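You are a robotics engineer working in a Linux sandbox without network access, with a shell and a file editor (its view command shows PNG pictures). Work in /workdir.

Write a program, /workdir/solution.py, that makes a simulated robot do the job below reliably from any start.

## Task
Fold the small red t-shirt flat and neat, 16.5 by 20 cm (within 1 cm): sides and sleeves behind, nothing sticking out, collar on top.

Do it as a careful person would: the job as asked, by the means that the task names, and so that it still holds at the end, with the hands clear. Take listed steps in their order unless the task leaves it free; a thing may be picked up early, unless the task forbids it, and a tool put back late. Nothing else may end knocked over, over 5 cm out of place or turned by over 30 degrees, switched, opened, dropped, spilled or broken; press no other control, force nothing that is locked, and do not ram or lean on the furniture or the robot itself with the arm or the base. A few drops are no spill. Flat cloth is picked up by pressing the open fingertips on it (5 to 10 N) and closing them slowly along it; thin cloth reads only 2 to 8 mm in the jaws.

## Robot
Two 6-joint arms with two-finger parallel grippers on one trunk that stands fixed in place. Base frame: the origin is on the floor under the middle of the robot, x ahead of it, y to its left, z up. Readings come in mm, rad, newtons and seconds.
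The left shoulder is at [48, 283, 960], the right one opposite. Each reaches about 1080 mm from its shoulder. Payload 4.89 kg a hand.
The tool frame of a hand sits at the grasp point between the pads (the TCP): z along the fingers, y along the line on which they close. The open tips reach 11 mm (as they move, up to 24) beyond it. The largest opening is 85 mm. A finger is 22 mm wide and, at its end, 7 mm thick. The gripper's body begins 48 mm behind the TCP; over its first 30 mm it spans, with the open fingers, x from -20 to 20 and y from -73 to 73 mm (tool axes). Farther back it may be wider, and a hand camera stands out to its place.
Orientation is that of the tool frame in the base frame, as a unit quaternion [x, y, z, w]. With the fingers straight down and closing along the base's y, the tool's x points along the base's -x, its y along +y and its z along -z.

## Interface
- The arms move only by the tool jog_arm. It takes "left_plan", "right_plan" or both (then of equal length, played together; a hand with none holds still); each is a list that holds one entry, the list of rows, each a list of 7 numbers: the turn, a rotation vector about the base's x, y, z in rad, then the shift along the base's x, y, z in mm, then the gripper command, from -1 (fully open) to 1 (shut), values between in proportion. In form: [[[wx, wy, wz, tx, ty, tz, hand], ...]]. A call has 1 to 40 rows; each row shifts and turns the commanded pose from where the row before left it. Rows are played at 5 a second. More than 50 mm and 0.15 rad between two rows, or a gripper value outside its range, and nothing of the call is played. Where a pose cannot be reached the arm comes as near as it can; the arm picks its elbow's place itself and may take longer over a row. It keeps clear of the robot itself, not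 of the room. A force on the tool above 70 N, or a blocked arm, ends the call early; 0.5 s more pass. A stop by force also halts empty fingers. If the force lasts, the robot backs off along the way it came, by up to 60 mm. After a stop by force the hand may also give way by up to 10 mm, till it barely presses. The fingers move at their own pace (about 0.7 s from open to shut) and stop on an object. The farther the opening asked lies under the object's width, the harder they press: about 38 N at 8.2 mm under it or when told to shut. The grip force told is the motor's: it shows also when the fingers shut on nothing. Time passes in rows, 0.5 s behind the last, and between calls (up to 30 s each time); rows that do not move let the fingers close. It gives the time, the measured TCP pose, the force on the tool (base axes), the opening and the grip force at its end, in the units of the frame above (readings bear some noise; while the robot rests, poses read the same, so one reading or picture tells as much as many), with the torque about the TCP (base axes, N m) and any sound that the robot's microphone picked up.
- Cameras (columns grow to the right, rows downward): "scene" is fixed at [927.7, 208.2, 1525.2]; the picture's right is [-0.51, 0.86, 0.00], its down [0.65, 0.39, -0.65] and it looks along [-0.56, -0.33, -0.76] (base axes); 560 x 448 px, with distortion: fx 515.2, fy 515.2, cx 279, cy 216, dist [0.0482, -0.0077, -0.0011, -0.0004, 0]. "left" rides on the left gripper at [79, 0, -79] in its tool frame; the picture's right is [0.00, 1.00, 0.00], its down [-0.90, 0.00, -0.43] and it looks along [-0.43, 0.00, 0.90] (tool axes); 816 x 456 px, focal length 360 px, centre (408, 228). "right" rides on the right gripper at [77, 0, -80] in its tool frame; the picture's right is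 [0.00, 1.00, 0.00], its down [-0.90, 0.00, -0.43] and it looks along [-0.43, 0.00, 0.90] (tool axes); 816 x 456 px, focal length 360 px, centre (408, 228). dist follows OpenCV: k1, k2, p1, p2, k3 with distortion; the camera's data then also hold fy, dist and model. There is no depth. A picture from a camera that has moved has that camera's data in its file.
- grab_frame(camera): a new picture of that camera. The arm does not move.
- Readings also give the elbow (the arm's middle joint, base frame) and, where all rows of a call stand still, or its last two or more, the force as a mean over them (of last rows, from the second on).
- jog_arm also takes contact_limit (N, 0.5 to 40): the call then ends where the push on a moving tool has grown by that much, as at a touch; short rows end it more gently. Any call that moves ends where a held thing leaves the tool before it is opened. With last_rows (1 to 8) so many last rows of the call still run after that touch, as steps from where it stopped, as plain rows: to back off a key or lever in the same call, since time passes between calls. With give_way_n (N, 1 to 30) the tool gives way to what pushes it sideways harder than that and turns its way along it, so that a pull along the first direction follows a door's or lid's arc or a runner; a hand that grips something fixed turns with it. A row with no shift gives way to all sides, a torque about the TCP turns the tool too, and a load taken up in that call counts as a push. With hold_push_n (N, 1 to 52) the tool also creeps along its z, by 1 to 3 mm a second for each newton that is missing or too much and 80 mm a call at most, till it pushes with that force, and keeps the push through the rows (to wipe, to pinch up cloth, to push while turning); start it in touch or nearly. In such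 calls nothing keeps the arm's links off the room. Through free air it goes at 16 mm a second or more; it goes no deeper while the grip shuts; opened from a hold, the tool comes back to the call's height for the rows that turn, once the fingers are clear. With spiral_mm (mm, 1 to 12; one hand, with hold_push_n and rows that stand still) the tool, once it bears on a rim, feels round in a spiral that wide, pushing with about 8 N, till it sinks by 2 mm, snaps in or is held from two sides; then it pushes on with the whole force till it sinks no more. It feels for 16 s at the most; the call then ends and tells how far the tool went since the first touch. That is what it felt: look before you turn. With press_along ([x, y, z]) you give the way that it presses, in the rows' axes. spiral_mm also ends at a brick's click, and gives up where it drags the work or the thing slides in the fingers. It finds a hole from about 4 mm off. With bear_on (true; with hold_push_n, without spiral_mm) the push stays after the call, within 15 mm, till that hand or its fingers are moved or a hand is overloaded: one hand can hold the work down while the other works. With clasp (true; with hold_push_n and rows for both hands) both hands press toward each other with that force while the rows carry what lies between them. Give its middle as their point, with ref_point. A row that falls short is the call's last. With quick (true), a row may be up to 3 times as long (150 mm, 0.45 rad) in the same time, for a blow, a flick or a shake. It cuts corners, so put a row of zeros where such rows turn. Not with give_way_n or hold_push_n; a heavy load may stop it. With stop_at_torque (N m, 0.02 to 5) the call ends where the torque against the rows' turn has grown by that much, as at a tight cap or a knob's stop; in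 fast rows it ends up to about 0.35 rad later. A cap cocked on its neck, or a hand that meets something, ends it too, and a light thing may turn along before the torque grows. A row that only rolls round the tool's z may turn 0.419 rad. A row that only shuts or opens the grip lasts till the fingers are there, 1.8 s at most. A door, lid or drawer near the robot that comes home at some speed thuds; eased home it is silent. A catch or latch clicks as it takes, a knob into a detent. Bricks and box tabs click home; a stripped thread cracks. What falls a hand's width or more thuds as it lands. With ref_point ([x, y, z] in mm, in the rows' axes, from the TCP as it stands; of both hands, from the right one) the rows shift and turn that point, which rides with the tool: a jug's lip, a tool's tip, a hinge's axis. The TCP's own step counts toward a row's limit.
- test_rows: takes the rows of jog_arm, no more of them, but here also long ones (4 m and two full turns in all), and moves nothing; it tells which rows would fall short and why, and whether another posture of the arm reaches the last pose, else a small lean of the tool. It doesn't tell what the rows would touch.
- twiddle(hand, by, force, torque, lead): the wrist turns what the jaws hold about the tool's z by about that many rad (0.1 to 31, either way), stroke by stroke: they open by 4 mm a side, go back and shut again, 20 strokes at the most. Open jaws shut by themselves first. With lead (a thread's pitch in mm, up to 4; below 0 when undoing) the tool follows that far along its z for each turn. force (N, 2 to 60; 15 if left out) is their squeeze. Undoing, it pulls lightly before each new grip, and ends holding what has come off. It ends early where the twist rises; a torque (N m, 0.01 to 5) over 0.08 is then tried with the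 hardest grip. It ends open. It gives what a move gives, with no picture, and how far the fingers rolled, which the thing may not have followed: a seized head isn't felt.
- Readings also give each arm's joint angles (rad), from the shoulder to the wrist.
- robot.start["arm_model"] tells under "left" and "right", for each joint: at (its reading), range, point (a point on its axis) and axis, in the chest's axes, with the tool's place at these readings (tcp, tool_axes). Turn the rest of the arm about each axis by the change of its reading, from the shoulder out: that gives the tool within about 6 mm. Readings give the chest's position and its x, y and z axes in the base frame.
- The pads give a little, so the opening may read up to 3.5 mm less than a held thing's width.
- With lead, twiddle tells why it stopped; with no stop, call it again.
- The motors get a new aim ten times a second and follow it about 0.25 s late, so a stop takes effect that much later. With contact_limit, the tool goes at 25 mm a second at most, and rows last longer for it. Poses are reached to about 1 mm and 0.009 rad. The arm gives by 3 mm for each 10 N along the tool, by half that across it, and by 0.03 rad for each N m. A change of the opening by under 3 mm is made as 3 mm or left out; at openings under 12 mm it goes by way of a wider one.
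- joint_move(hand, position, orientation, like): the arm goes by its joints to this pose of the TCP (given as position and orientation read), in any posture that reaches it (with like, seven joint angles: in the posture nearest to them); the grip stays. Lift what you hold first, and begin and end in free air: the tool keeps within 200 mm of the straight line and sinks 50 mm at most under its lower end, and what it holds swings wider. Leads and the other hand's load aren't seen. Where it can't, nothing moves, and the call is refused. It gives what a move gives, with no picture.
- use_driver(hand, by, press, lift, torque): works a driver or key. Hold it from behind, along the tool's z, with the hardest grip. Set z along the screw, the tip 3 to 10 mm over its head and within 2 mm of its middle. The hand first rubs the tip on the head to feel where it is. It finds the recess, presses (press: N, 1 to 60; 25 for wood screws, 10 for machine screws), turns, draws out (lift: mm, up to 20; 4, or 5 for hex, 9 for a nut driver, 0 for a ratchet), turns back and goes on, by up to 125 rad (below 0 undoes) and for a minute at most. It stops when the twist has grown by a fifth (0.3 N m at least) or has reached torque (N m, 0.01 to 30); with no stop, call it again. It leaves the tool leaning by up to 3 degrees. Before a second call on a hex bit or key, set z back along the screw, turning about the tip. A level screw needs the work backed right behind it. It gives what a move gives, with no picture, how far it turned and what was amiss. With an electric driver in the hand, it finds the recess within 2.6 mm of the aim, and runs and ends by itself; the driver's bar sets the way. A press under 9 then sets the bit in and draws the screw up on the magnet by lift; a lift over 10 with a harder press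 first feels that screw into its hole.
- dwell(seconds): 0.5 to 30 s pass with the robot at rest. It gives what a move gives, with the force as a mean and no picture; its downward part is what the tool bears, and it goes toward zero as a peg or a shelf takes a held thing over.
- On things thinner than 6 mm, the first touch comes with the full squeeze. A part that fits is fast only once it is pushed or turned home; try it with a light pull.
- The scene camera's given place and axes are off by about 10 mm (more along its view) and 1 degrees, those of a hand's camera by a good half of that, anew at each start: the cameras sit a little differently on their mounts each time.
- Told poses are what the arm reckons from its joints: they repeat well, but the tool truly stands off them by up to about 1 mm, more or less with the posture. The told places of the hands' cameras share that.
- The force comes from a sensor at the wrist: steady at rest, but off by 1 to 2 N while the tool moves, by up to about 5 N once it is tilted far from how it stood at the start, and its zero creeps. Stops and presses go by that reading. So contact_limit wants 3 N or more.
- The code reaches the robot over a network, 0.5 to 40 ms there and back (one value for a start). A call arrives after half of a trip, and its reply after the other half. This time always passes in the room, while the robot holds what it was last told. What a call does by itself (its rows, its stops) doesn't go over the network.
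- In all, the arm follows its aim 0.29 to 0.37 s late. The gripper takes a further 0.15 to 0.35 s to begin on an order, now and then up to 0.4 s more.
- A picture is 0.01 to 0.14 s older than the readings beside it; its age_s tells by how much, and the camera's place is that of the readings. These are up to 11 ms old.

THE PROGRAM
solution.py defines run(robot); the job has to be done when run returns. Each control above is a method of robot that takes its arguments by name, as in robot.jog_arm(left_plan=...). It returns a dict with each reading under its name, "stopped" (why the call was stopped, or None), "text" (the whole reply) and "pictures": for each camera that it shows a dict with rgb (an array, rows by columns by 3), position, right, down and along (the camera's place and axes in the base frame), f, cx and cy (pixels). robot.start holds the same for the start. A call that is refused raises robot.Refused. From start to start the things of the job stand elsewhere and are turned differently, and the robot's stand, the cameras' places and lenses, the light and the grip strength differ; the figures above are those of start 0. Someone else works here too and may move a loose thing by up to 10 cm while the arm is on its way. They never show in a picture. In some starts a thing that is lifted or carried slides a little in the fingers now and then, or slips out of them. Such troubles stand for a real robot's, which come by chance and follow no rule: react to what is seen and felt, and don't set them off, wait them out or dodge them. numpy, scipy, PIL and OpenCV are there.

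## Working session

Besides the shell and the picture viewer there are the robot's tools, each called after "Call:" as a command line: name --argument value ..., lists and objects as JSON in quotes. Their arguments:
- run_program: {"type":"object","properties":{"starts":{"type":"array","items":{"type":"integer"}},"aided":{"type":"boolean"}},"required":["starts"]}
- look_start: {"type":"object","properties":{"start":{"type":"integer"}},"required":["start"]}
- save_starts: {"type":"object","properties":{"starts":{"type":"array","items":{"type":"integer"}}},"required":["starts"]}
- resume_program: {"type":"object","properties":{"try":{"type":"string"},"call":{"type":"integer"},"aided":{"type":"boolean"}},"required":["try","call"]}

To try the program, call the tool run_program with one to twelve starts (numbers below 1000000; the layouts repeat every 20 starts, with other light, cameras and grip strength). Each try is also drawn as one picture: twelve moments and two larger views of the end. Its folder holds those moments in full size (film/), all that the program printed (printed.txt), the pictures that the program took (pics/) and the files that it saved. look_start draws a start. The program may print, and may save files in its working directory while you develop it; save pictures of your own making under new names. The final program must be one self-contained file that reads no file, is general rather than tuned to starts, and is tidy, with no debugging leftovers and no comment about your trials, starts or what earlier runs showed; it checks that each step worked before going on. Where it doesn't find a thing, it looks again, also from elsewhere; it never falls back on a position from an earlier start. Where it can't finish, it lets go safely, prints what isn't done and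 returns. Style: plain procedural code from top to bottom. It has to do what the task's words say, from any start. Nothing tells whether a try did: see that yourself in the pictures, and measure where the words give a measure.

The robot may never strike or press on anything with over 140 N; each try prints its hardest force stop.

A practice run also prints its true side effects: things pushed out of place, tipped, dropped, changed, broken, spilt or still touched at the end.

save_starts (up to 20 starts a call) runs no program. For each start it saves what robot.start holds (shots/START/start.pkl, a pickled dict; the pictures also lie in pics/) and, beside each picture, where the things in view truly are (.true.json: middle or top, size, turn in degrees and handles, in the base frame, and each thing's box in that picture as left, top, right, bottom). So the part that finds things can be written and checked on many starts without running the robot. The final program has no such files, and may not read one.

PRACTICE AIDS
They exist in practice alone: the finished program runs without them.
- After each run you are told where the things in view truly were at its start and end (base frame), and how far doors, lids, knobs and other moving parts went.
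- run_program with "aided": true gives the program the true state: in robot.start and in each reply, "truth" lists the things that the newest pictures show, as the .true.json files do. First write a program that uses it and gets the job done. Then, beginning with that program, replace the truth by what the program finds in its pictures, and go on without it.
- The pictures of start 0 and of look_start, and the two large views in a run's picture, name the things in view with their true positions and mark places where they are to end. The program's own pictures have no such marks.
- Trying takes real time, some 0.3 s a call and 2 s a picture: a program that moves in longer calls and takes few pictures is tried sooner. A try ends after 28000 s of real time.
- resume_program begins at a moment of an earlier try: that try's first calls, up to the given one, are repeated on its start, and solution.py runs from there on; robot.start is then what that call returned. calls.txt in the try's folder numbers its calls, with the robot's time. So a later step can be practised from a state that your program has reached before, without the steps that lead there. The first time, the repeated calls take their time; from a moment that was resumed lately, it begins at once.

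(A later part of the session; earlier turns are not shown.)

```bash
cd /workdir && SV=0 python dev/fin.py "runs/014_*"; for d in runs/014_*; do echo "== $d"; grep -E "^(start|survey|match|look|moved|pinch|Not|The|Trace)" $d/log.txt | cut -c1-170; done
```

```text
101 {'FAULT': ('off', 3, (14, 14))} own 170x200 f0.92 hull 172x201 f0.90 med 164 T 779.0 [[89, 39, 2], [67, -22, 1], [0, 23, 1], [23, -38, 15], [84, 2, 7]]
103 {'FAULT': ('off', 3, (20, 20))} own 173x204 f0.89 hull 169x203 f0.91 med 163 T 775.0 [[72, 34, 5], [47, -28, 4], [-41, 44, 12], [-6, 2, 1], [76, -7, 8]]
104 {'FAULT': ('off', 3, (14, 0))} own 159x207 f0.86 hull 160x204 f0.86 med 146 T 778.0 [[77, 7, 2], [80, -23, 3], [32, 30, 15], [-3, -32, 1], [89, -2, 10]]
105 {'FAULT': ('off', 3, (0, 16))} own 173x208 f0.86 hull 172x206 f0.88 med 161 T 773.0 [[73, 0, 2], [62, -18, 1], [-11, 24, 18], [-11, -37, 1], [82, -8, 9]]
107 {'FAULT': ('move', 1, [-15, 15]), 'PRESS': True} own 167x202 f0.93 hull 169x203 f0.91 med 162 T 769.0 [[85, 71, 2], [65, 17, 2], [-1, 37, 1], [11, -1, 13], [85, -4, 13]]
109 {'FAULT': ('off', 3, (-16, -16))} own 152x206 f0.92 hull 152x203 f0.93 med 148 T 776.0 [[73, -26, 8], [71, -29, 1], [2, 36, 1], [6, -25, 5], [85, 1, 9]]
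110 {'FAULT': ('move', 2, [40, -50]), 'PRESS': True} own 174x206 f0.92 hull 174x208 f0.92 med 172 T 769.0 [[66, 29, 2], [66, -3, 5], [-10, 42, 9], [-8, -10, 1], [83, -1, 5]]
112 {'FAULT': ('slip', 2, 'left', 2)} own 386x206 f0.77 hull 206x235 f0.72 med 212 T 800.0 [[75, 124, 2], [89, -22, 2], [42, 28, 1], [-13, 160, 1], [94, -13, 7]]
114 {'FAULT': ('move', 0, [25, 10]), 'PRESS': True} own 168x204 f0.91 hull 168x203 f0.92 med 164 T 769.0 [[81, 4, 2], [76, -1, 4], [-6, 44, 9], [-10, -13, 1], [84, -1, 16]]
117 {'FAULT': ('slip', 3, 'right', 2)} own 162x200 f0.90 hull 163x196 f0.90 med 157 T 779.0 [[80, 19, 1], [68, -10, 2], [39, 17, 11], [-8, -20, 1], [83, 3, 14]]
118 {'FAULT': ('slip', 1, 'right', 1)} own 476x400 f0.68 hull 152x198 f0.68 med 166 T 795.0 [[-138, 176, 2], [-163, 39, 1], [-58, -68, 1], [-180, 162, 1], [-59, 97, 15]]
runs/014_start119 no job
== runs/014_start101
start 101 {'FAULT': ('off', 3, (14, 14))} 1798269093.2139904
survey [-6.326  4.26  -3.492 -0.008 -0.006 -0.   ] 744.1146569819031 0.0001061971866042205
moved? 0
pinch True 740.2 [4.3, 4.3] [[-102.0, 110.0], [-102.0, -110.0]]
match 0.99
look [581.6 -89.5] -0.750 384 x 204 f0.77 crease -98.5 edges [151.5 129.5 165.5] [149.5 191.5 155.5]
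moved? 0
pinch True 740.2 [7.6, 7.2] [[-79.0, -81.0], [52.0, -81.0]]
match 0.92
look [568.1 -96.4] -0.733 263 x 201 f0.84 crease -96.5 edges [144.5 140.5 155.5] [81.5 82.5 81.5]
moved? 0
pinch True 740.2 [7.9, 7.6] [[-77.0, 88.0], [52.0, 88.0]]
match 0.96
look [573.4 -90.5] -0.741 188 x 200 f0.91 crease -98.5 edges [89.5 90.5 92.5] [88.5 91.5 87.5]
moved? 13
pinch True 740.2 [8.3, 8.6] [[-79.0, 65.0], [53.0, 67.0]]
match 0.95
look [575.6 -84.2] -0.785 170 x 200 f0.92 crease -98.5 edges [68.5 75.5 78.5] [83.5 88.5 88.5]
The shirt is folded to 170 x 200 mm, collar on top.
== runs/014_start103
start 103 {'FAULT': ('off', 3, (20, 20))} 1798269046.3597734
survey [-10.062   1.763  -2.128   0.001   0.002   0.001] 747.8974232052941 6.418386537969102e-05
moved? 0
pinch True 740.4 [4.0, 3.5] [[-102.0, 110.0], [-102.0, -108.0]]
match 0.99
look [467.9  49.8] 0.741 380 x 208 f0.77 crease -103.5 edges [149.5 189.5 172.5] [151.5 146.5 173.5]
moved? 0
pinch True 740.4 [6.7, 7.2] [[53.0, 81.0], [-84.0, 81.0]]
match 0.96
look [457.   60.2] 0.741 272 x 208 f0.80 crease -104.5 edges [78.5 80.5 81.5] [146.5 157.5 163.5]
moved? 0
pinch True 740.4 [7.2, 6.1] [[54.0, -95.0], [-84.0, -97.0]]
match 0.88
look [465.9  53.5] 0.767 188 x 208 f0.91 crease -106.5 edges [83.5 84.5 86.5] [93.5 96.5 95.5]
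moved? 72
pinch True 740.4 [8.8, 7.2] [[54.0, -69.0], [-86.0, -73.0]]
match 0.88
look [470.8  49.8] 0.776 183 x 203 f0.91 crease -106.5 edges [85.5 86.5 90.5] [93.5 85.5 79.5]
moved? 134
pinch True 740.4 [8.0, 8.3] [[54.0, -66.0], [-86.0, -71.0]]
match 0.86
look [477.1  44.8] 0.767 180 x 204 f0.90 crease -107.5 edges [88.5 89.5 92.5] [87.5 78.5 72.5]
moved? 168
pinch True 740.4 [8.3, 9.1] [[53.0, -64.0], [-87.0, -68.0]]
match 0.83
look [481.6  39.3] 0.794 173 x 204 f0.89 crease -108.5 edges [86.5 87.5 91.5] [82.5 72.5 67.5]
The shirt is folded to 173 x 204 mm, collar on top.
== runs/014_start104
start 104 {'FAULT': ('off', 3, (14, 0))} 1798269046.9696395
survey [ 0.778  4.142 -4.348 -0.001 -0.008 -0.004] 745.1425945336945 0.0
moved? 0
pinch True 740.1 [3.3, 3.5] [[-102.0, 108.0], [-102.0, -108.0]]
match 0.98
look [467.8  32.6] 0.750 384 x 208 f0.76 crease -101.5 edges [147.5 191.5 168.5] [148.5 142.5 173.5]
moved? 3
pinch True 740.1 [6.4, 7.3] [[53.0, 81.0], [-82.0, 81.0]]
match 0.96
look [456.9  44.3] 0.741 268 x 208 f0.79 crease -102.5 edges [76.5 77.5 77.5] [143.5 152.5 161.5]
moved? 0
pinch True 740.1 [6.8, 7.7] [[54.0, -92.0], [-83.0, -80.0]]
match 0.95
look [462.   37.9] 0.776 175 x 205 f0.88 crease -103.5 edges [72.5 75.5 77.5] [80.5 85.5 92.5]
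moved? 80
pinch True 740.1 [6.8, 3.5] [[53.0, -78.0], [-84.0, -83.0]]
match 0.99
look [468.2  27.2] 0.820 159 x 207 f0.86 crease -101.5 edges [67.5 70.5 73.5] [65.5 73.5 79.5]
The shirt is folded to 159 x 207 mm, collar on top.
== runs/014_start105
start 105 {'FAULT': ('off', 3, (0, 16))} 1798269093.3600516
survey [  1.509   5.931 -11.753   0.001  -0.001  -0.007] 744.4953899623928 2.098154795795855e-05
moved? 0
pinch True 740.9 [3.5, 4.3] [[-102.0, 110.0], [-102.0, -110.0]]
match 0.99
look [480.   35.4] 0.741 387 x 205 f0.76 crease -99.5 edges [148.5 193.5 160.5] [151.5 138.5 164.5]
moved? 0
pinch True 740.9 [6.7, 6.7] [[52.0, 81.0], [-80.0, 81.0]]
match 0.96
look [469.9  47.9] 0.741 271 x 205 f0.81 crease -102.5 edges [78.5 78.5 80.5] [143.5 156.5 156.5]
moved? 0
pinch True 740.9 [7.2, 7.2] [[52.0, -75.0], [-83.0, -95.0]]
match 0.88
look [474.   46.3] 0.759 173 x 208 f0.86 crease -104.5 edges [76.5 73.5 73.5] [92.5 86.5 75.5]
The shirt is folded to 173 x 208 mm, collar on top.
== runs/014_start107
start 107 {'FAULT': ('move', 1, [-15, 15]), 'PRESS': True} 1798269091.4984934
survey [ 4.208 -2.374 -0.3   -0.007  0.007 -0.002] 747.056929899915 6.280638044130805e-05
moved? 0
pinch True 740.3 [4.1, 4.1] [[-102.0, 109.0], [-102.0, -109.0]]
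match 0.99
look [535.6  88.9] 0.741 380 x 206 f0.77 crease -98.5 edges [149.5 190.5 165.5] [143.5 129.5 167.5]
moved? 0
pinch True 740.3 [6.5, 7.7] [[53.0, 81.0], [-79.0, 81.0]]
match 0.88
look [521.9 102.4] 0.750 270 x 205 f0.81 crease -98.5 edges [98.5 97.5 94.5] [143.5 125.5 153.5]
moved? 0
pinch True 740.3 [6.8, 6.8] [[53.0, -61.0], [-78.0, -57.0]]
match 0.87
look [526.3  96.8] 0.767 175 x 201 f0.93 crease -99.5 edges [107.5 107.5 109.5] [58.5 61.5 63.5]
moved? 5
pinch True 740.3 [6.8, 7.1] [[53.0, 92.0], [-80.0, 97.0]]
match 0.77
look [519.4 104.1] 0.785 165 x 205 f0.92 crease -100.5 edges [105.5 100.5 100.5] [54.5 58.5 61.5]
The shirt is folded to 165 x 205 mm, collar on top.
match 0.79
look [520.1 103.4] 0.767 167 x 202 f0.93 crease -99.5 edges [104.5 101.5 102.5] [56.5 58.5 61.5]
== runs/014_start109
start 109 {'FAULT': ('off', 3, (-16, -16))} 1798269045.2743168
survey [ 0.269  4.371 -0.679 -0.015 -0.001  0.002] 739.1573297207566 2.1097799260538617e-05
moved? 0
pinch True 740.6 [4.4, 4.4] [[-102.0, 110.0], [-102.0, -110.0]]
match 0.99
look [462.3 -54.4] -0.733 388 x 208 f0.76 crease -101.5 edges [147.5 134.5 175.5] [148.5 195.5 166.5]
moved? 0
pinch True 740.6 [7.3, 7.3] [[-82.0, -81.0], [53.0, -81.0]]
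match 0.97
look [448.1 -67.2] -0.759 275 x 205 f0.81 crease -101.5 edges [143.5 154.5 162.5] [78.5 77.5 75.5]
moved? 0
pinch True 740.6 [7.3, 6.8] [[-82.0, 61.0], [52.0, 64.0]]
match 0.95
look [453.  -64.9] -0.750 153 x 206 f0.93 crease -106.5 edges [60.5 64.5 65.5] [85.5 83.5 82.5]
moved? 0
pinch False 740.6 [85.3, 84.8] [[-86.0, 70.0], [52.0, 74.0]]
match 0.92
look [453.  -64.9] -0.767 152 x 206 f0.93 crease -106.5 edges [58.5 63.5 64.5] [85.5 84.5 82.5]
moved? 0
pinch False 740.6 [85.3, 85.3] [[-86.0, 70.0], [52.0, 74.0]]
match 0.90
look [452.2 -64.2] -0.802 153 x 206 f0.92 crease -106.5 edges [56.5 63.5 64.5] [86.5 84.5 82.5]
moved? 0
pinch False 740.6 [84.8, 85.3] [[-86.0, 69.0], [53.0, 74.0]]
match 0.89
look [451.5 -63.5] -0.811 152 x 206 f0.92 crease -105.5 edges [55.5 62.5 64.5] [87.5 84.5 83.5]
Not done: the size (a side did not go under evenly).
== runs/014_start110
start 110 {'FAULT': ('move', 2, [40, -50]), 'PRESS': True} 1798269093.7057421
survey [-0.135  2.066  4.531 -0.001 -0.001 -0.001] 745.1436838696113 8.528697275639251e-05
moved? 0
pinch True 740.5 [3.6, 3.9] [[-102.0, 110.0], [-102.0, -110.0]]
match 0.98
look [534.5 113.2] 0.750 384 x 206 f0.76 crease -102.5 edges [151.5 193.5 165.5] [151.5 134.5 168.5]
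moved? 0
pinch True 740.5 [6.0, 7.3] [[53.0, 81.0], [-82.0, 81.0]]
match 0.94
look [524.7 121.9] 0.724 268 x 207 f0.81 crease -106.5 edges [83.5 84.5 82.5] [143.5 140.5 164.5]
moved? 113
pinch True 740.5 [3.6, 3.1] [[53.0, -73.0], [-87.0, -72.0]]
match 0.87
match 0.84
look [533.4 116.3] 0.750 229 x 208 f0.87 crease -107.5 edges [83.5 85.5 84.5] [127.5 128.5 135.5]
moved? 11
pinch True 740.5 [6.8, 7.3] [[53.0, -71.0], [-87.0, -72.0]]
match 0.86
look [538.3 110. ] 0.733 169 x 206 f0.93 crease -109.5 edges [85.5 87.5 87.5] [78.5 78.5 78.5]
The shirt is folded to 169 x 206 mm, collar on top.
match 0.86
look [539.7 109.9] 0.715 174 x 206 f0.92 crease -110.5 edges [88.5 90.5 91.5] [79.5 79.5 77.5]
== runs/014_start112
start 112 {'FAULT': ('slip', 2, 'left', 2)} 1798269091.4007077
survey [  3.646   1.908 -14.183   0.002  -0.002   0.002] 739.4204321932523 2.1172676825967627e-05
moved? 0
pinch True 740.6 [3.9, 4.5] [[-102.0, 110.0], [-102.0, -110.0]]
match 0.99
look [542.3 -88.8] -0.759 386 x 206 f0.77 crease -96.5 edges [147.5 149.5 161.5] [151.5 194.5 160.5]
moved? 0
pinch True 740.6 [7.6, 6.4] [[-76.0, -81.0], [53.0, -81.0]]
match 0.47
match 0.47
match 0.47
match 0.42
Not done: the first side, the second side, the size (the shirt's chest was not found lying face up).
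== runs/014_start114
start 114 {'FAULT': ('move', 0, [25, 10]), 'PRESS': True} 1798269094.7430365
survey [ 4.019 -3.503 -0.492 -0.001 -0.001 -0.003] 748.9274020745106 0.00012887740813436277
moved? 593
pinch False 745.9 [85.0, 85.0] [[-102.0, 110.0], [-102.0, -109.0]]
survey [ 4.174 -3.649  0.501 -0.    -0.001 -0.001] 747.8811390229204 0.00012762452863675068
moved? 0
pinch True 740.5 [3.5, 4.5] [[-102.0, 110.0], [-102.0, -110.0]]
match 0.99
look [534.  116.7] 0.759 379 x 205 f0.79 crease -99.5 edges [151.5 189.5 163.5] [142.5 136.5 167.5]
moved? 0
pinch True 740.5 [6.3, 7.7] [[53.0, 81.0], [-79.0, 81.0]]
match 0.98
look [520.8 124.9] 0.741 264 x 205 f0.82 crease -98.5 edges [79.5 80.5 82.5] [143.5 140.5 156.5]
moved? 0
pinch True 740.5 [6.6, 7.3] [[52.0, -73.0], [-78.0, -78.0]]
match 0.96
look [528.7 118.7] 0.785 165 x 206 f0.92 crease -100.5 edges [79.5 78.5 79.5] [81.5 80.5 78.5]
The shirt is folded to 165 x 206 mm, collar on top.
match 0.97
look [529.4 119.4] 0.767 168 x 204 f0.91 crease -100.5 edges [79.5 80.5 82.5] [81.5 82.5 79.5]
== runs/014_start117
start 117 {'FAULT': ('slip', 3, 'right', 2)} 1798269046.514122
survey [  1.415   0.64  -11.086  -0.01    0.002   0.005] 745.1189889743498 4.202940285084126e-05
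moved? 0
pinch True 740.5 [4.4, 3.6] [[-102.0, 110.0], [-102.0, -110.0]]
match 0.99
look [556.  25.] 0.759 384 x 204 f0.78 crease -97.5 edges [150.5 193.5 165.5] [149.5 143.5 160.5]
moved? 0
pinch True 740.5 [5.2, 7.2] [[53.0, 81.0], [-77.0, 81.0]]
match 0.95
look [546.7  32.9] 0.741 268 x 202 f0.81 crease -95.5 edges [76.5 79.5 81.5] [143.5 153.5 150.5]
moved? 0
pinch True 740.5 [6.8, 6.8] [[52.0, -74.0], [-76.0, -80.0]]
match 0.59
look [559.6  45.7] 0.689 167 x 198 f0.84 crease -99.5 edges [70.5 74.5 79.5] [58.5 77.5 83.5]
moved? 50
pinch False 740.5 [85.2, 85.2] [[52.0, -76.0], [-79.0, -86.0]]
match 0.89
look [561.6  36. ] 0.628 161 x 199 f0.88 crease -96.5 edges [78.5 82.5 87.5] [53.5 70.5 68.5]
moved? 0
pinch False 740.5 [84.8, 84.8] [[53.0, -69.0], [-77.0, -78.0]]
match 0.95
look [559.2  34.1] 0.689 162 x 200 f0.90 crease -95.5 edges [85.5 86.5 87.5] [57.5 69.5 70.5]
Not done: the second side, the size (a side did not go under evenly).
== runs/014_start118
start 118 {'FAULT': ('slip', 1, 'right', 1)} 1798269045.3011584
survey [ 0.31   4.226 -0.54  -0.011  0.01  -0.013] 740.8503657637989 2.1110243795278795e-05
moved? 0
pinch True 740.7 [4.0, 3.6] [[-102.0, 110.0], [-102.0, -109.0]]
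match 0.50
match 0.46
match 0.46
match 0.46
Not done: the half fold, the first side, the second side, the size (the shirt's chest was not found lying face up).
== runs/014_start119
start 119 {'FAULT': ('slip', 1, 'left', 3)} 1798269045.858266
survey [-2.756  2.257 -5.679 -0.002 -0.001  0.002] 744.3766552071585 2.088842042254337e-05
moved? 0
pinch True 740.6 [3.6, 4.4] [[-102.0, 110.0], [-102.0, -110.0]]
match 0.40
match 0.53
Traceback (most recent call last):
```

View /workdir/pics/t.png

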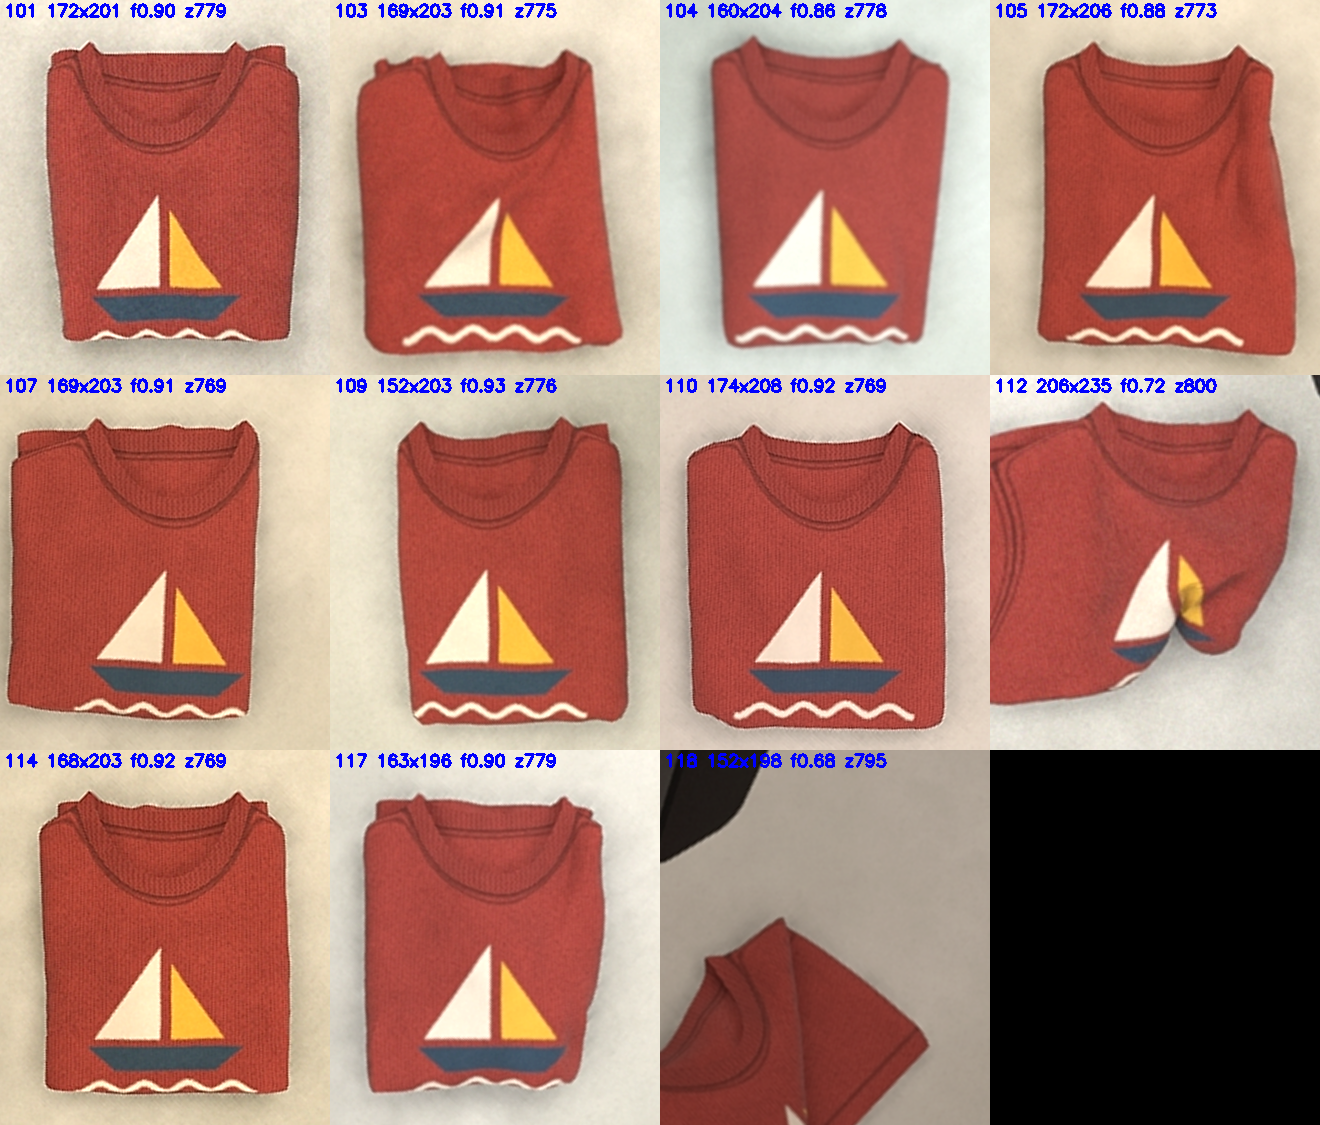

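```bash
cd /workdir && grep -A25 Traceback runs/014_start119/log.txt; cat runs/014_start101/printed.txt | tail -20; ls runs/014_start101
```

```text
Traceback (most recent call last):
  File "solution.py", line 675, in run
    _run(Proxy(robot)); job = JOB
    ~~~~^^^^^^^^^^^^^^
  File "solution.py", line 593, in run
    fold_half(job)
    ~~~~~~~~~^^^^^
  File "solution.py", line 539, in fold_half
    look(job, (place(target, -DRAG, 0), target[1]))
    ~~~~^^^^^^^^^^^^^^^^^^^^^^^^^^^^^^^^^^^^^^^^^^^
  File "solution.py", line 653, in look
    _look(job, frame); print("look", job["frame"][0].round(1), "%.3f" % job["frame"][1], "%.0f x %.0f f%.2f" % measure(job), "crease", job["crease"], "edges", side_edge(job, 1)[1][[5, 70, 130]], side_edge(job, -1)[1][[5, 70, 130]])
                                                                                                                                                               ~~~~~~~~~~~~~~~~~~~~^^^^^^^^^^^^^^
IndexError: index 130 is out of bounds for axis 0 with size 122

end 1798269567.974731
calls.txt
film
film.png
job.pkl
log.txt
pics
printed.txt
solution.py
```

```bash
cd /workdir && for s in 114 107 110; do awk '/^The shirt/{f=1} f' runs/014_start$s/log.txt | cut -c1-260 | head -24; done; tail -30 runs/014_start114/calls.txt | cut -c1-150
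```

```text
The shirt is folded to 165 x 206 mm, collar on top.
   #58 jog 19 {} t=149.8 real 17  ([514.8, 20.0, 834.7], [-0.6, 0.0, 0.0], 29.7) ([450.6, -339.9, 1004.9], [-0.2, -0.2, 0.3], 84.7)
      T 775.0 [[82, 3, 3], [78, -3, 3], [-5, 42, 9], [-9, -13, 1], [85, -2, 16]]
   #59 jog 10 {} t=152.4 real 15  ([563.8, 69.7, 835.0], [-0.6, -0.1, -0.1], 29.7) ([449.5, -339.7, 1004.9], [0.0, -0.4, 0.5], 84.7)
      T 775.0 [[83, 2, 2], [78, -4, 4], [-5, 42, 9], [-9, -13, 1], [85, -3, 16]]
   #60 jog 10 {} t=155.1 real 12  ([610.6, 114.8, 834.5], [-0.4, 0.0, 0.1], 29.7) ([450.3, -340.0, 1003.8], [0.2, -0.3, 0.4], 84.7)
      T 775.0 [[83, 2, 2], [78, -3, 4], [-5, 42, 9], [-9, -13, 1], [85, -3, 16]]
   #61 jog 13 {} t=158.3 real 15  ([471.4, 61.9, 833.9], [-0.3, 0.0, 0.1], 29.7) ([450.3, -340.1, 1004.4], [-0.2, -0.1, 0.3], 84.7)
      T 775.0 [[82, 3, 2], [77, -3, 4], [-5, 42, 9], [-9, -13, 1], [85, -2, 15]]
   #62 jog 10 {} t=160.9 real 19  ([521.8, 112.0, 835.1], [-1.0, 0.3, 0.1], 29.7) ([450.2, -340.0, 1004.4], [0.0, -0.4, 0.4], 84.7)
      T 771.0 [[82, 2, 2], [76, -3, 4], [-5, 43, 9], [-9, -13, 1], [84, -3, 16]]
   #63 jog 10 {} t=163.6 real 15  ([567.5, 157.4, 834.2], [-0.7, 0.1, -0.1], 29.7) ([449.4, -339.6, 1004.7], [0.3, -0.3, 0.7], 84.7)
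      T 770.0 [[82, 2, 2], [77, -3, 4], [-5, 43, 9], [-9, -13, 1], [84, -3, 16]]
   #64 jog 13 {} t=166.8 real 14  ([429.1, 104.9, 834.4], [-0.8, 0.1, 0.0], 29.7) ([450.1, -341.0, 1004.7], [-0.2, -0.1, 0.3], 84.7)
      T 770.0 [[82, 2, 2], [77, -3, 4], [-5, 43, 9], [-9, -13, 1], [85, -2, 16]]
   #65 jog 10 {} t=169.4 real 16  ([479.8, 153.5, 834.8], [0.0, 0.3, 0.1], 29.7) ([450.1, -340.1, 1004.7], [0.0, -0.7, 0.5], 84.7)
      T 770.0 [[82, 2, 2], [77, -3, 4], [-4, 44, 9], [-9, -13, 1], [85, -2, 16]]
   #66 jog 10 {} t=172.0 real 12  ([525.1, 200.4, 834.4], [-0.9, 0.0, -0.1], 29.7) ([449.9, -340.0, 1003.8], [-0.3, -0.4, 0.5], 84.7)
      T 769.0 [[82, 2, 2], [77, -3, 4], [-4, 44, 9], [-9, -13, 1], [85, -2, 16]]
   #67 jog 9 {} t=174.4 real 3  ([558.4, 118.1, 1075.8], [0.8, -0.1, -0.5], 85.0) ([450.3, -339.9, 1004.8], [0.0, -0.5, 0.5], 84.7)
      T 769.0 [[82, 2, 2], [77, -3, 4], [-4, 44, 9], [-9, -13, 1], [85, -2, 16]]
   #68 grab_frame {'camera': 'left'} [{'centre': [520.0, 110.0, 751.0], 'top_z': 769.0, 'neck': [590.0, 177.0, 756.0]}]
match 0.97
look [529.4 119.4] 0.767 168 x 204 f0.91 crease -100.5 edges [79.5 80.5 82.5] [81.5 82.5 79.5]
The shirt is folded to 165 x 205 mm, collar on top.
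   #52 jog 18 {} t=154.5 real 11  ([505.6, 5.3, 833.9], [-0.2, -0.4, -0.1], 29.9) ([449.9, -340.0, 1003.6], [-0.1, 1.1, 0.0], 85.2)
      T 773.0 [[84, 74, 11], [63, 16, 2], [0, 36, 1], [10, -2, 13], [85, -5, 19]]
   #53 jog 10 {} t=157.1 real 10  ([554.4, 54.4, 834.5], [-0.4, 0.0, 0.4], 29.9) ([449.7, -340.2, 1004.6], [0.5, 0.2, 0.5], 85.2)
      T 772.0 [[84, 73, 11], [63, 16, 2], [0, 36, 1], [11, -1, 12], [84, -5, 19]]
   #54 jog 10 {} t=159.7 real 8  ([600.6, 100.5, 834.7], [-0.2, -0.1, 0.4], 29.9) ([450.2, -339.8, 1003.7], [0.2, 0.0, 0.5], 85.2)
      T 772.0 [[84, 72, 11], [63, 16, 2], [0, 36, 1], [11, -1, 12], [85, -6, 19]]
   #55 jog 13 {} t=162.9 real 9  ([462.9, 47.8, 833.5], [-0.1, 0.4, 0.3], 29.9) ([450.4, -339.5, 1004.8], [-0.3, 1.1, 1.2], 85.2)
      T 772.0 [[84, 72, 11], [63, 16, 2], [0, 36, 1], [10, -2, 12], [85, -6, 19]]
   #56 jog 10 {} t=165.5 real 9  ([512.5, 96.7, 834.7], [-0.4, -0.1, 0.1], 29.9) ([449.5, -340.2, 1003.6], [-0.4, 0.6, 1.3], 85.2)
      T 772.0 [[84, 72, 11], [63, 16, 2], [0, 36, 1], [11, -3, 12], [84, -7, 19]]
   #57 jog 10 {} t=168.1 real 7  ([558.6, 143.6, 834.6], [-0.3, 0.0, 0.4], 29.9) ([450.9, -340.1, 1004.7], [-0.1, 0.9, 0.6], 85.2)
      T 772.0 [[85, 73, 12], [66, 16, 2], [0, 36, 1], [11, -3, 13], [84, -7, 14]]
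   #58 jog 13 {} t=171.3 real 7  ([419.9, 89.8, 834.5], [-0.6, 0.1, 0.3], 29.9) ([450.1, -339.8, 1003.7], [-0.5, -0.2, 1.7], 85.2)
      T 771.0 [[84, 74, 12], [65, 16, 2], [0, 36, 1], [11, -3, 13], [84, -7, 13]]
   #59 jog 10 {} t=173.9 real 8  ([470.4, 139.9, 833.9], [0.0, -0.2, 0.1], 29.9) ([449.5, -340.3, 1004.7], [-1.1, -0.3, 1.4], 85.2)
      T 769.0 [[84, 75, 12], [65, 16, 2], [0, 36, 1], [11, -3, 13], [85, -6, 13]]
   #60 jog 10 {} t=176.5 real 7  ([515.8, 185.3, 833.8], [-0.5, 0.1, 0.1], 29.9) ([450.3, -339.9, 1004.5], [-0.5, 0.5, 0.5], 85.2)
      T 769.0 [[86, 68, 2], [65, 15, 2], [0, 36, 1], [11, -3, 13], [85, -6, 13]]
   #61 jog 9 {} t=178.9 real 2  ([548.7, 103.2, 1076.1], [0.2, -0.2, 0.0], 85.2) ([450.2, -340.0, 1004.6], [-0.8, 0.4, 0.9], 85.2)
      T 769.0 [[86, 68, 2], [65, 15, 2], [0, 36, 1], [11, -3, 13], [85, -6, 13]]
   #62 grab_frame {'camera': 'left'} [{'centre': [496.0, 111.0, 751.0], 'top_z': 769.0, 'neck': [584.0, 160.0, 753.0]}]
match 0.79
look [520.1 103.4] 0.767 167 x 202 f0.93 crease -99.5 edges [104.5 101.5 102.5] [56.5 58.5 61.5]
The shirt is folded to 169 x 206 mm, collar on top.
   #55 jog 19 {} t=156.7 real 16  ([518.7, 11.8, 835.2], [0.4, 0.4, -0.6], 29.9) ([450.5, -340.2, 1004.5], [0.3, 0.4, -0.6], 85.3)
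      T 778.0 [[66, 26, 2], [67, -5, 5], [-7, 42, 10], [-7, -11, 1], [82, -4, 4]]
   #56 jog 10 {} t=159.3 real 14  ([571.4, 58.7, 834.0], [0.0, 0.0, -0.7], 29.9) ([450.4, -340.2, 1004.5], [0.4, 0.6, -0.8], 85.3)
      T 778.0 [[66, 26, 2], [67, -5, 5], [-7, 42, 10], [-7, -11, 1], [82, -4, 4]]
   #57 jog 10 {} t=161.9 real 14  ([619.3, 102.1, 834.6], [0.6, 0.4, -0.6], 29.9) ([449.8, -339.6, 1004.5], [0.6, 0.1, -0.7], 85.3)
      T 778.0 [[66, 26, 2], [67, -5, 5], [-7, 42, 10], [-7, -11, 1], [83, -3, 4]]
   #58 jog 13 {} t=165.2 real 14  ([478.8, 56.6, 834.6], [0.2, 0.1, -0.3], 29.9) ([450.0, -340.0, 1004.7], [0.5, -0.4, -0.4], 85.3)
      T 776.0 [[66, 26, 2], [67, -5, 5], [-7, 42, 10], [-7, -11, 1], [82, -2, 4]]
   #59 jog 10 {} t=167.8 real 17  ([531.4, 103.3, 834.8], [0.6, 0.1, -0.9], 29.9) ([449.8, -339.9, 1004.8], [0.5, -0.3, -0.7], 85.3)
      T 777.0 [[66, 26, 2], [67, -5, 5], [-7, 42, 9], [-7, -11, 1], [82, -4, 4]]
   #60 jog 10 {} t=170.4 real 12  ([578.5, 146.8, 834.6], [0.6, 0.0, 0.0], 29.9) ([449.9, -340.2, 1003.7], [0.4, -0.4, -0.6], 85.3)
      T 776.0 [[66, 26, 2], [67, -5, 5], [-7, 42, 9], [-7, -11, 1], [83, -3, 4]]
   #61 jog 13 {} t=173.7 real 14  ([439.0, 101.4, 834.8], [0.7, 0.4, 0.0], 29.9) ([449.8, -340.0, 1004.6], [0.6, 0.5, -0.4], 85.3)
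      T 770.0 [[66, 26, 2], [67, -5, 5], [-7, 42, 9], [-7, -11, 1], [83, -3, 4]]
   #62 jog 10 {} t=176.3 real 13  ([490.9, 148.0, 834.2], [0.1, -0.2, -0.5], 29.9) ([450.6, -340.6, 1004.6], [-0.6, 0.4, -0.5], 85.3)
      T 769.0 [[66, 26, 2], [67, -5, 5], [-8, 41, 9], [-7, -11, 1], [82, -2, 5]]
   #63 jog 10 {} t=178.9 real 12  ([539.0, 191.3, 834.4], [0.1, -0.5, -0.1], 29.9) ([450.3, -339.9, 1004.6], [0.2, 0.1, -0.5], 85.3)
      T 769.0 [[67, 27, 2], [67, -5, 5], [-8, 41, 9], [-7, -11, 1], [84, -4, 5]]
   #64 jog 8 {} t=181.2 real 3  ([568.8, 110.5, 1075.4], [-0.2, 0.1, 1.0], 85.3) ([449.7, -339.3, 1004.8], [0.9, 0.1, -0.6], 85.3)
      T 769.0 [[67, 27, 2], [67, -5, 5], [-8, 41, 9], [-7, -11, 1], [84, -4, 5]]
   #65 grab_frame {'camera': 'left'} [{'centre': [522.0, 102.0, 750.0], 'top_z': 769.0, 'neck': [603.0, 163.0, 745.0]}]
match 0.86
look [539.7 109.9] 0.715 174 x 206 f0.92 crease -110.5 edges [88.5 90.5 91.5] [79.5 79.5 77.5]
45 113.1 s jog_arm
46 116.0 s jog_arm
47 116.0 s grab_frame
48 121.5 s jog_arm
49 124.1 s jog_arm
50 124.1 s grab_frame
51 129.9 s jog_arm
52 132.7 s jog_arm
53 135.9 s jog_arm
54 137.9 s jog_arm
55 142.0 s jog_arm
56 145.0 s jog_arm
57 145.0 s grab_frame
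58 149.8 s jog_arm
59 152.4 s jog_arm
60 155.1 s jog_arm
61 158.3 s jog_arm
62 160.9 s jog_arm
63 163.6 s jog_arm
64 166.8 s jog_arm
65 169.4 s jog_arm
66 172.0 s jog_arm
67 174.4 s jog_arm
68 174.4 s grab_frame
69 176.7 s jog_arm
70 176.7 s grab_frame
71 178.9 s jog_arm
72 178.9 s grab_frame
73 181.9 s jog_arm
74 181.9 s grab_frame
```

```bash
cd /workdir && grep -v "^   #.*test" runs/014_start114/log.txt | cut -c1-250 | sed -n 20,95p
```

```text
   #16 jog 13 {} t=29.9 real 4  ([449.8, 340.0, 1009.7], [-0.9, 0.1, 0.1], 85.0) ([449.7, -340.3, 1010.4], [0.2, 0.1, 0.0], 85.0)
      T 748.0 [[-324, 147, 2], [-324, -154, 2], [-19, -235, 3], [-18, 225, 3], [60, -6, 2]]
pinch False 745.9 [85.0, 85.0] [[-102.0, 110.0], [-102.0, -109.0]]
   #17 jog 9 {} t=32.3 real 6  ([565.5, 133.1, 1139.7], [-0.2, 0.0, 0.3], 85.0) ([450.5, -340.5, 1009.6], [0.2, -0.3, 0.1], 85.0)
      T 748.0 [[-324, 147, 2], [-324, -154, 2], [-19, -235, 3], [-18, 225, 3], [60, -6, 2]]
   #18 grab_frame {'camera': 'left'} [{'centre': [550.0, 126.0, 742.0], 'top_z': 748.0, 'neck': [726.0, 161.0, 742.0]}]
   #19 jog 6 {} t=34.1 real 2  ([686.8, 246.6, 1090.2], [0.3, 0.4, 0.1], 85.0) ([449.5, -339.9, 1010.6], [0.2, 0.0, 0.5], 85.0)
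      T 748.0 [[-324, 147, 2], [-324, -154, 2], [-19, -235, 3], [-18, 225, 3], [60, -6, 2]]
   #20 grab_frame {'camera': 'left'} [{'centre': [550.0, 126.0, 742.0], 'top_z': 748.0, 'neck': [726.0, 161.0, 742.0]}]
   #21 jog 13 {} t=37.4 real 5  ([542.8, 144.4, 982.2], [-0.6, -0.1, -0.1], 85.0) ([449.5, -340.2, 1009.3], [0.5, 0.1, 0.2], 85.0)
      T 748.0 [[-324, 147, 2], [-324, -154, 2], [-19, -235, 3], [-18, 225, 3], [60, -6, 2]]
   #22 grab_frame {'camera': 'left'} [{'centre': [550.0, 126.0, 742.0], 'top_z': 748.0, 'neck': [726.0, 161.0, 742.0]}]
   #23 jog 23 {} t=42.6 real 8  ([546.8, 68.5, 1120.7], [1.1, 0.2, 1.1], 85.0) ([449.6, -340.2, 1009.2], [0.3, 0.0, 0.3], 85.0)
      T 748.0 [[-324, 147, 2], [-324, -154, 2], [-19, -235, 3], [-18, 225, 3], [60, -6, 2]]
   #24 grab_frame {'camera': 'left'} [{'centre': [550.0, 126.0, 742.0], 'top_z': 748.0, 'neck': [726.0, 161.0, 742.0]}]
survey [ 4.174 -3.649  0.501 -0.    -0.001 -0.001] 747.8811390229204 0.00012762452863675068
frame (array([641.627, 144.63 ]), np.float64(0.20071286397934793))
   #28 jog 18 {} t=50.2 real 8  ([519.8, 231.6, 795.0], [-0.6, -0.4, 0.6], 34.3) ([564.5, 17.1, 794.4], [0.2, -0.1, 0.4], 33.9)
      T 748.0 [[-299, 151, 2], [-299, -150, 2], [7, -231, 3], [7, 230, 3], [86, -1, 2]]
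   #29 jog 11 {'contact_limit': 4} t=52.5 real 26 stopped in row 9 (left hand): the force on the tool changed  ([520.3, 231.9, 765.8], [-1.1, -0.1, 2.2], 34.3) ([563.5, 16.8, 766.5], [0.2, -0.4, 1.9], 33.9)
      T 748.0 [[-299, 151, 2], [-299, -150, 2], [7, -231, 3], [7, 230, 3], [86, -1, 2]]
   #30 grab_frame {'camera': 'left'} [{'centre': [550.0, 126.0, 742.0], 'top_z': 748.0, 'neck': [726.0, 161.0, 742.0]}]
moved? 0
   #31 jog 10 {'hold_push_n': 7.0} t=62.2 real 248  ([520.5, 231.6, 766.3], [-1.1, 0.0, 7.3], 3.5) ([564.2, 17.2, 766.9], [-0.1, -0.4, 6.9], 4.5)
      T 760.0 [[-284, 151, 2], [-285, -151, 2], [-5, -229, 3], [-6, 228, 3], [72, 0, 2]]
pinch True 740.5 [3.5, 4.5] [[-102.0, 110.0], [-102.0, -110.0]]
   #32 jog 23 {} t=67.5 real 199  ([550.4, 282.9, 981.4], [-0.2, -0.6, 0.4], 3.5) ([702.9, 119.6, 980.7], [-0.3, 0.2, -0.1], 3.8)
      T 969.0 [[-105, 148, 35], [37, -69, 29], [68, -92, 89], [-113, 184, 90], [-2, 61, 40]]
   #33 jog 20 {} t=72.1 real 164  ([383.1, 127.3, 769.6], [0.1, -0.6, 1.6], 3.5) ([534.2, -35.6, 770.5], [-1.7, -1.2, 1.4], 3.8)
      T 777.0 [[-115, 152, 2], [23, -83, 4], [-33, -151, 1], [-203, 117, 1], [-36, 39, 7]]
   #34 jog 7 {} t=74.1 real 36  ([371.6, 117.3, 806.9], [0.1, -0.6, 1.1], 20.3) ([522.7, -46.5, 806.9], [-1.4, -1.4, 1.3], 19.9)
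      T 774.0 [[-115, 152, 2], [23, -83, 4], [-33, -151, 1], [-203, 117, 1], [-36, 39, 7]]
   #35 jog 15 {} t=77.8 real 7  ([449.2, 340.0, 1005.1], [-0.7, -0.1, 0.7], 85.0) ([449.3, -339.8, 1005.4], [-0.1, -0.2, 0.3], 85.0)
      T 774.0 [[-115, 152, 2], [23, -83, 4], [-33, -151, 1], [-203, 117, 1], [-36, 39, 7]]
   #36 jog 11 {} t=80.6 real 3  ([564.3, 114.4, 1075.4], [0.3, 0.1, 0.0], 85.0) ([451.2, -340.2, 1004.0], [-0.3, -0.1, 0.5], 85.0)
      T 774.0 [[-115, 152, 2], [23, -83, 4], [-33, -151, 1], [-203, 117, 1], [-36, 39, 7]]
   #37 grab_frame {'camera': 'left'} [{'centre': [527.0, 109.0, 747.0], 'top_z': 774.0, 'neck': [598.0, 176.0, 747.0]}]
match 0.99
look [534.  116.7] 0.759 379 x 205 f0.79 crease -99.5 edges [151.5 189.5 163.5] [142.5 136.5 167.5]
   #38 jog 24 {} t=86.4 real 8  ([516.9, 211.5, 796.8], [-0.8, -0.4, 0.1], 44.1) ([420.6, 120.9, 797.3], [0.2, 0.0, 0.5], 44.4)
      T 774.0 [[81, 136, 2], [73, -136, 4], [-11, -164, 1], [-13, 153, 1], [87, -1, 7]]
   #39 jog 12 {'contact_limit': 4} t=88.7 real 25 stopped in row 9 (right hand): the force on the tool changed ([516.7, 211.9, 766.3], [-1.1, 0.0, 2.9], 44.4) ([420.7, 121.2, 767.1], [-0.4, -0.6, 3.0], 44.8)
      T 775.0 [[84, 138, 2], [73, -136, 4], [-12, -165, 1], [-13, 153, 1], [87, -1, 7]]
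   #40 grab_frame {'camera': 'left'} [{'centre': [527.0, 109.0, 747.0], 'top_z': 775.0, 'neck': [598.0, 176.0, 747.0]}]
moved? 0
   #41 jog 13 {'hold_push_n': 7.0} t=98.8 real 210  ([517.1, 211.4, 768.3], [-1.1, 0.0, 7.0], 6.3) ([421.2, 120.9, 769.4], [1.1, 0.5, 7.0], 7.7)
      T 767.0 [[85, 126, 2], [67, -130, 9], [-19, -164, 1], [-15, 153, 1], [86, 15, 7]]
pinch True 740.5 [6.3, 7.7] [[53.0, 81.0], [-79.0, 81.0]]
   #42 jog 11 {} t=102.5 real 61  ([622.4, 101.8, 904.6], [-2.3, -0.6, 0.3], 6.3) ([525.1, 9.1, 904.5], [0.6, 0.5, 0.3], 7.7)
      T 899.0 [[85, -64, 85], [65, -130, 6], [-20, -163, 1], [5, -30, 24], [86, -75, 80]]
   #43 jog 13 {} t=105.9 real 59  ([509.0, 220.9, 768.7], [-3.4, -2.0, 0.9], 5.9) ([411.6, 128.2, 768.6], [2.0, -1.0, 4.7], 7.7)
      T 768.0 [[86, 24, 3], [67, -128, 8], [-19, -164, 1], [-9, 4, 1], [85, 15, 18]]
   #44 jog 7 {} t=108.8 real 28  ([496.5, 234.0, 804.5], [-2.3, -0.8, -0.5], 24.1) ([398.2, 142.2, 804.4], [0.8, -1.6, 2.5], 23.4)
      T 770.0 [[84, 23, 2], [67, -128, 8], [-19, -164, 1], [-10, 3, 1], [85, 15, 17]]
   #45 jog 18 {} t=113.1 real 6  ([450.7, 339.9, 1004.5], [-0.4, -0.2, 0.4], 85.0) ([450.1, -339.2, 1004.3], [0.3, -0.4, 0.4], 85.0)
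      T 770.0 [[84, 23, 2], [67, -128, 8], [-19, -164, 1], [-10, 3, 1], [85, 15, 17]]
   #46 jog 11 {} t=116.0 real 5  ([563.7, 115.5, 1075.8], [0.8, 0.2, 0.8], 85.0) ([449.9, -340.4, 1004.7], [0.0, -0.1, 0.3], 85.0)
      T 770.0 [[84, 23, 2], [67, -128, 8], [-19, -164, 1], [-10, 3, 1], [85, 15, 17]]
   #47 grab_frame {'camera': 'left'} [{'centre': [531.0, 100.0, 750.0], 'top_z': 770.0, 'neck': [585.0, 186.0, 757.0]}]
match 0.98
look [520.8 124.9] 0.741 264 x 205 f0.82 crease -98.5 edges [79.5 80.5 82.5] [143.5 140.5 156.5]
   #48 jog 22 {} t=121.5 real 7  ([609.1, 107.5, 806.6], [-1.3, 0.0, 0.7], 44.4) ([515.1, 13.3, 805.7], [0.0, -0.4, 0.7], 44.4)
      T 770.0 [[88, 9, 2], [74, -142, 8], [-12, -179, 1], [-6, -12, 1], [89, 2, 17]]
   #49 jog 14 {'contact_limit': 4} t=124.1 real 23 stopped in row 11 (right hand): the force on the tool change ([609.3, 106.2, 767.0], [-1.1, -0.3, 1.5], 44.4) ([515.9, 14.5, 767.2], [-0.2, -0.6, 3.4], 44.4)
      T 770.0 [[88, 9, 2], [74, -142, 7], [-12, -179, 1], [-6, -12, 1], [89, 0, 17]]
   #50 grab_frame {'camera': 'left'} [{'centre': [531.0, 100.0, 749.0], 'top_z': 770.0, 'neck': [586.0, 185.0, 757.0]}]
moved? 0
   #51 jog 13 {'hold_push_n': 7.0} t=129.9 real 106  ([609.3, 106.2, 768.5], [-0.2, 0.0, 7.2], 6.6) ([515.9, 15.0, 769.3], [-1.2, -0.5, 7.7], 7.3)
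      T 769.0 [[87, -2, 1], [74, -128, 4], [-11, -177, 1], [-7, -22, 1], [86, -19, 16]]
pinch True 740.5 [6.6, 7.3] [[52.0, -73.0], [-78.0, -78.0]]
   #52 jog 11 {} t=132.7 real 54  ([505.1, 220.5, 904.8], [-1.3, -1.2, 0.5], 6.6) ([410.1, 126.4, 904.9], [1.0, 0.3, 0.4], 7.3)
      T 901.0 [[85, -3, 2], [79, 67, 85], [-1, 39, 19], [-7, -23, 1], [86, 84, 83]]
   #53 jog 13 {} t=135.9 real 57  ([616.9, 98.6, 768.5], [2.0, 0.9, 2.3], 6.3) ([523.6, 4.8, 768.3], [-2.1, -0.1, 1.1], 7.3)
      T 775.0 [[84, -3, 2], [81, -14, 4], [-4, 31, 9], [-7, -23, 1], [86, -13, 16]]
   #54 jog 7 {} t=137.9 real 22  ([630.2, 84.9, 803.7], [2.4, -0.1, 1.2], 24.5) ([536.5, -9.6, 803.7], [-1.3, -0.8, -1.3], 24.5)
      T 776.0 [[84, -3, 3], [79, -10, 3], [-5, 32, 9], [-7, -23, 1], [87, -8, 16]]
```

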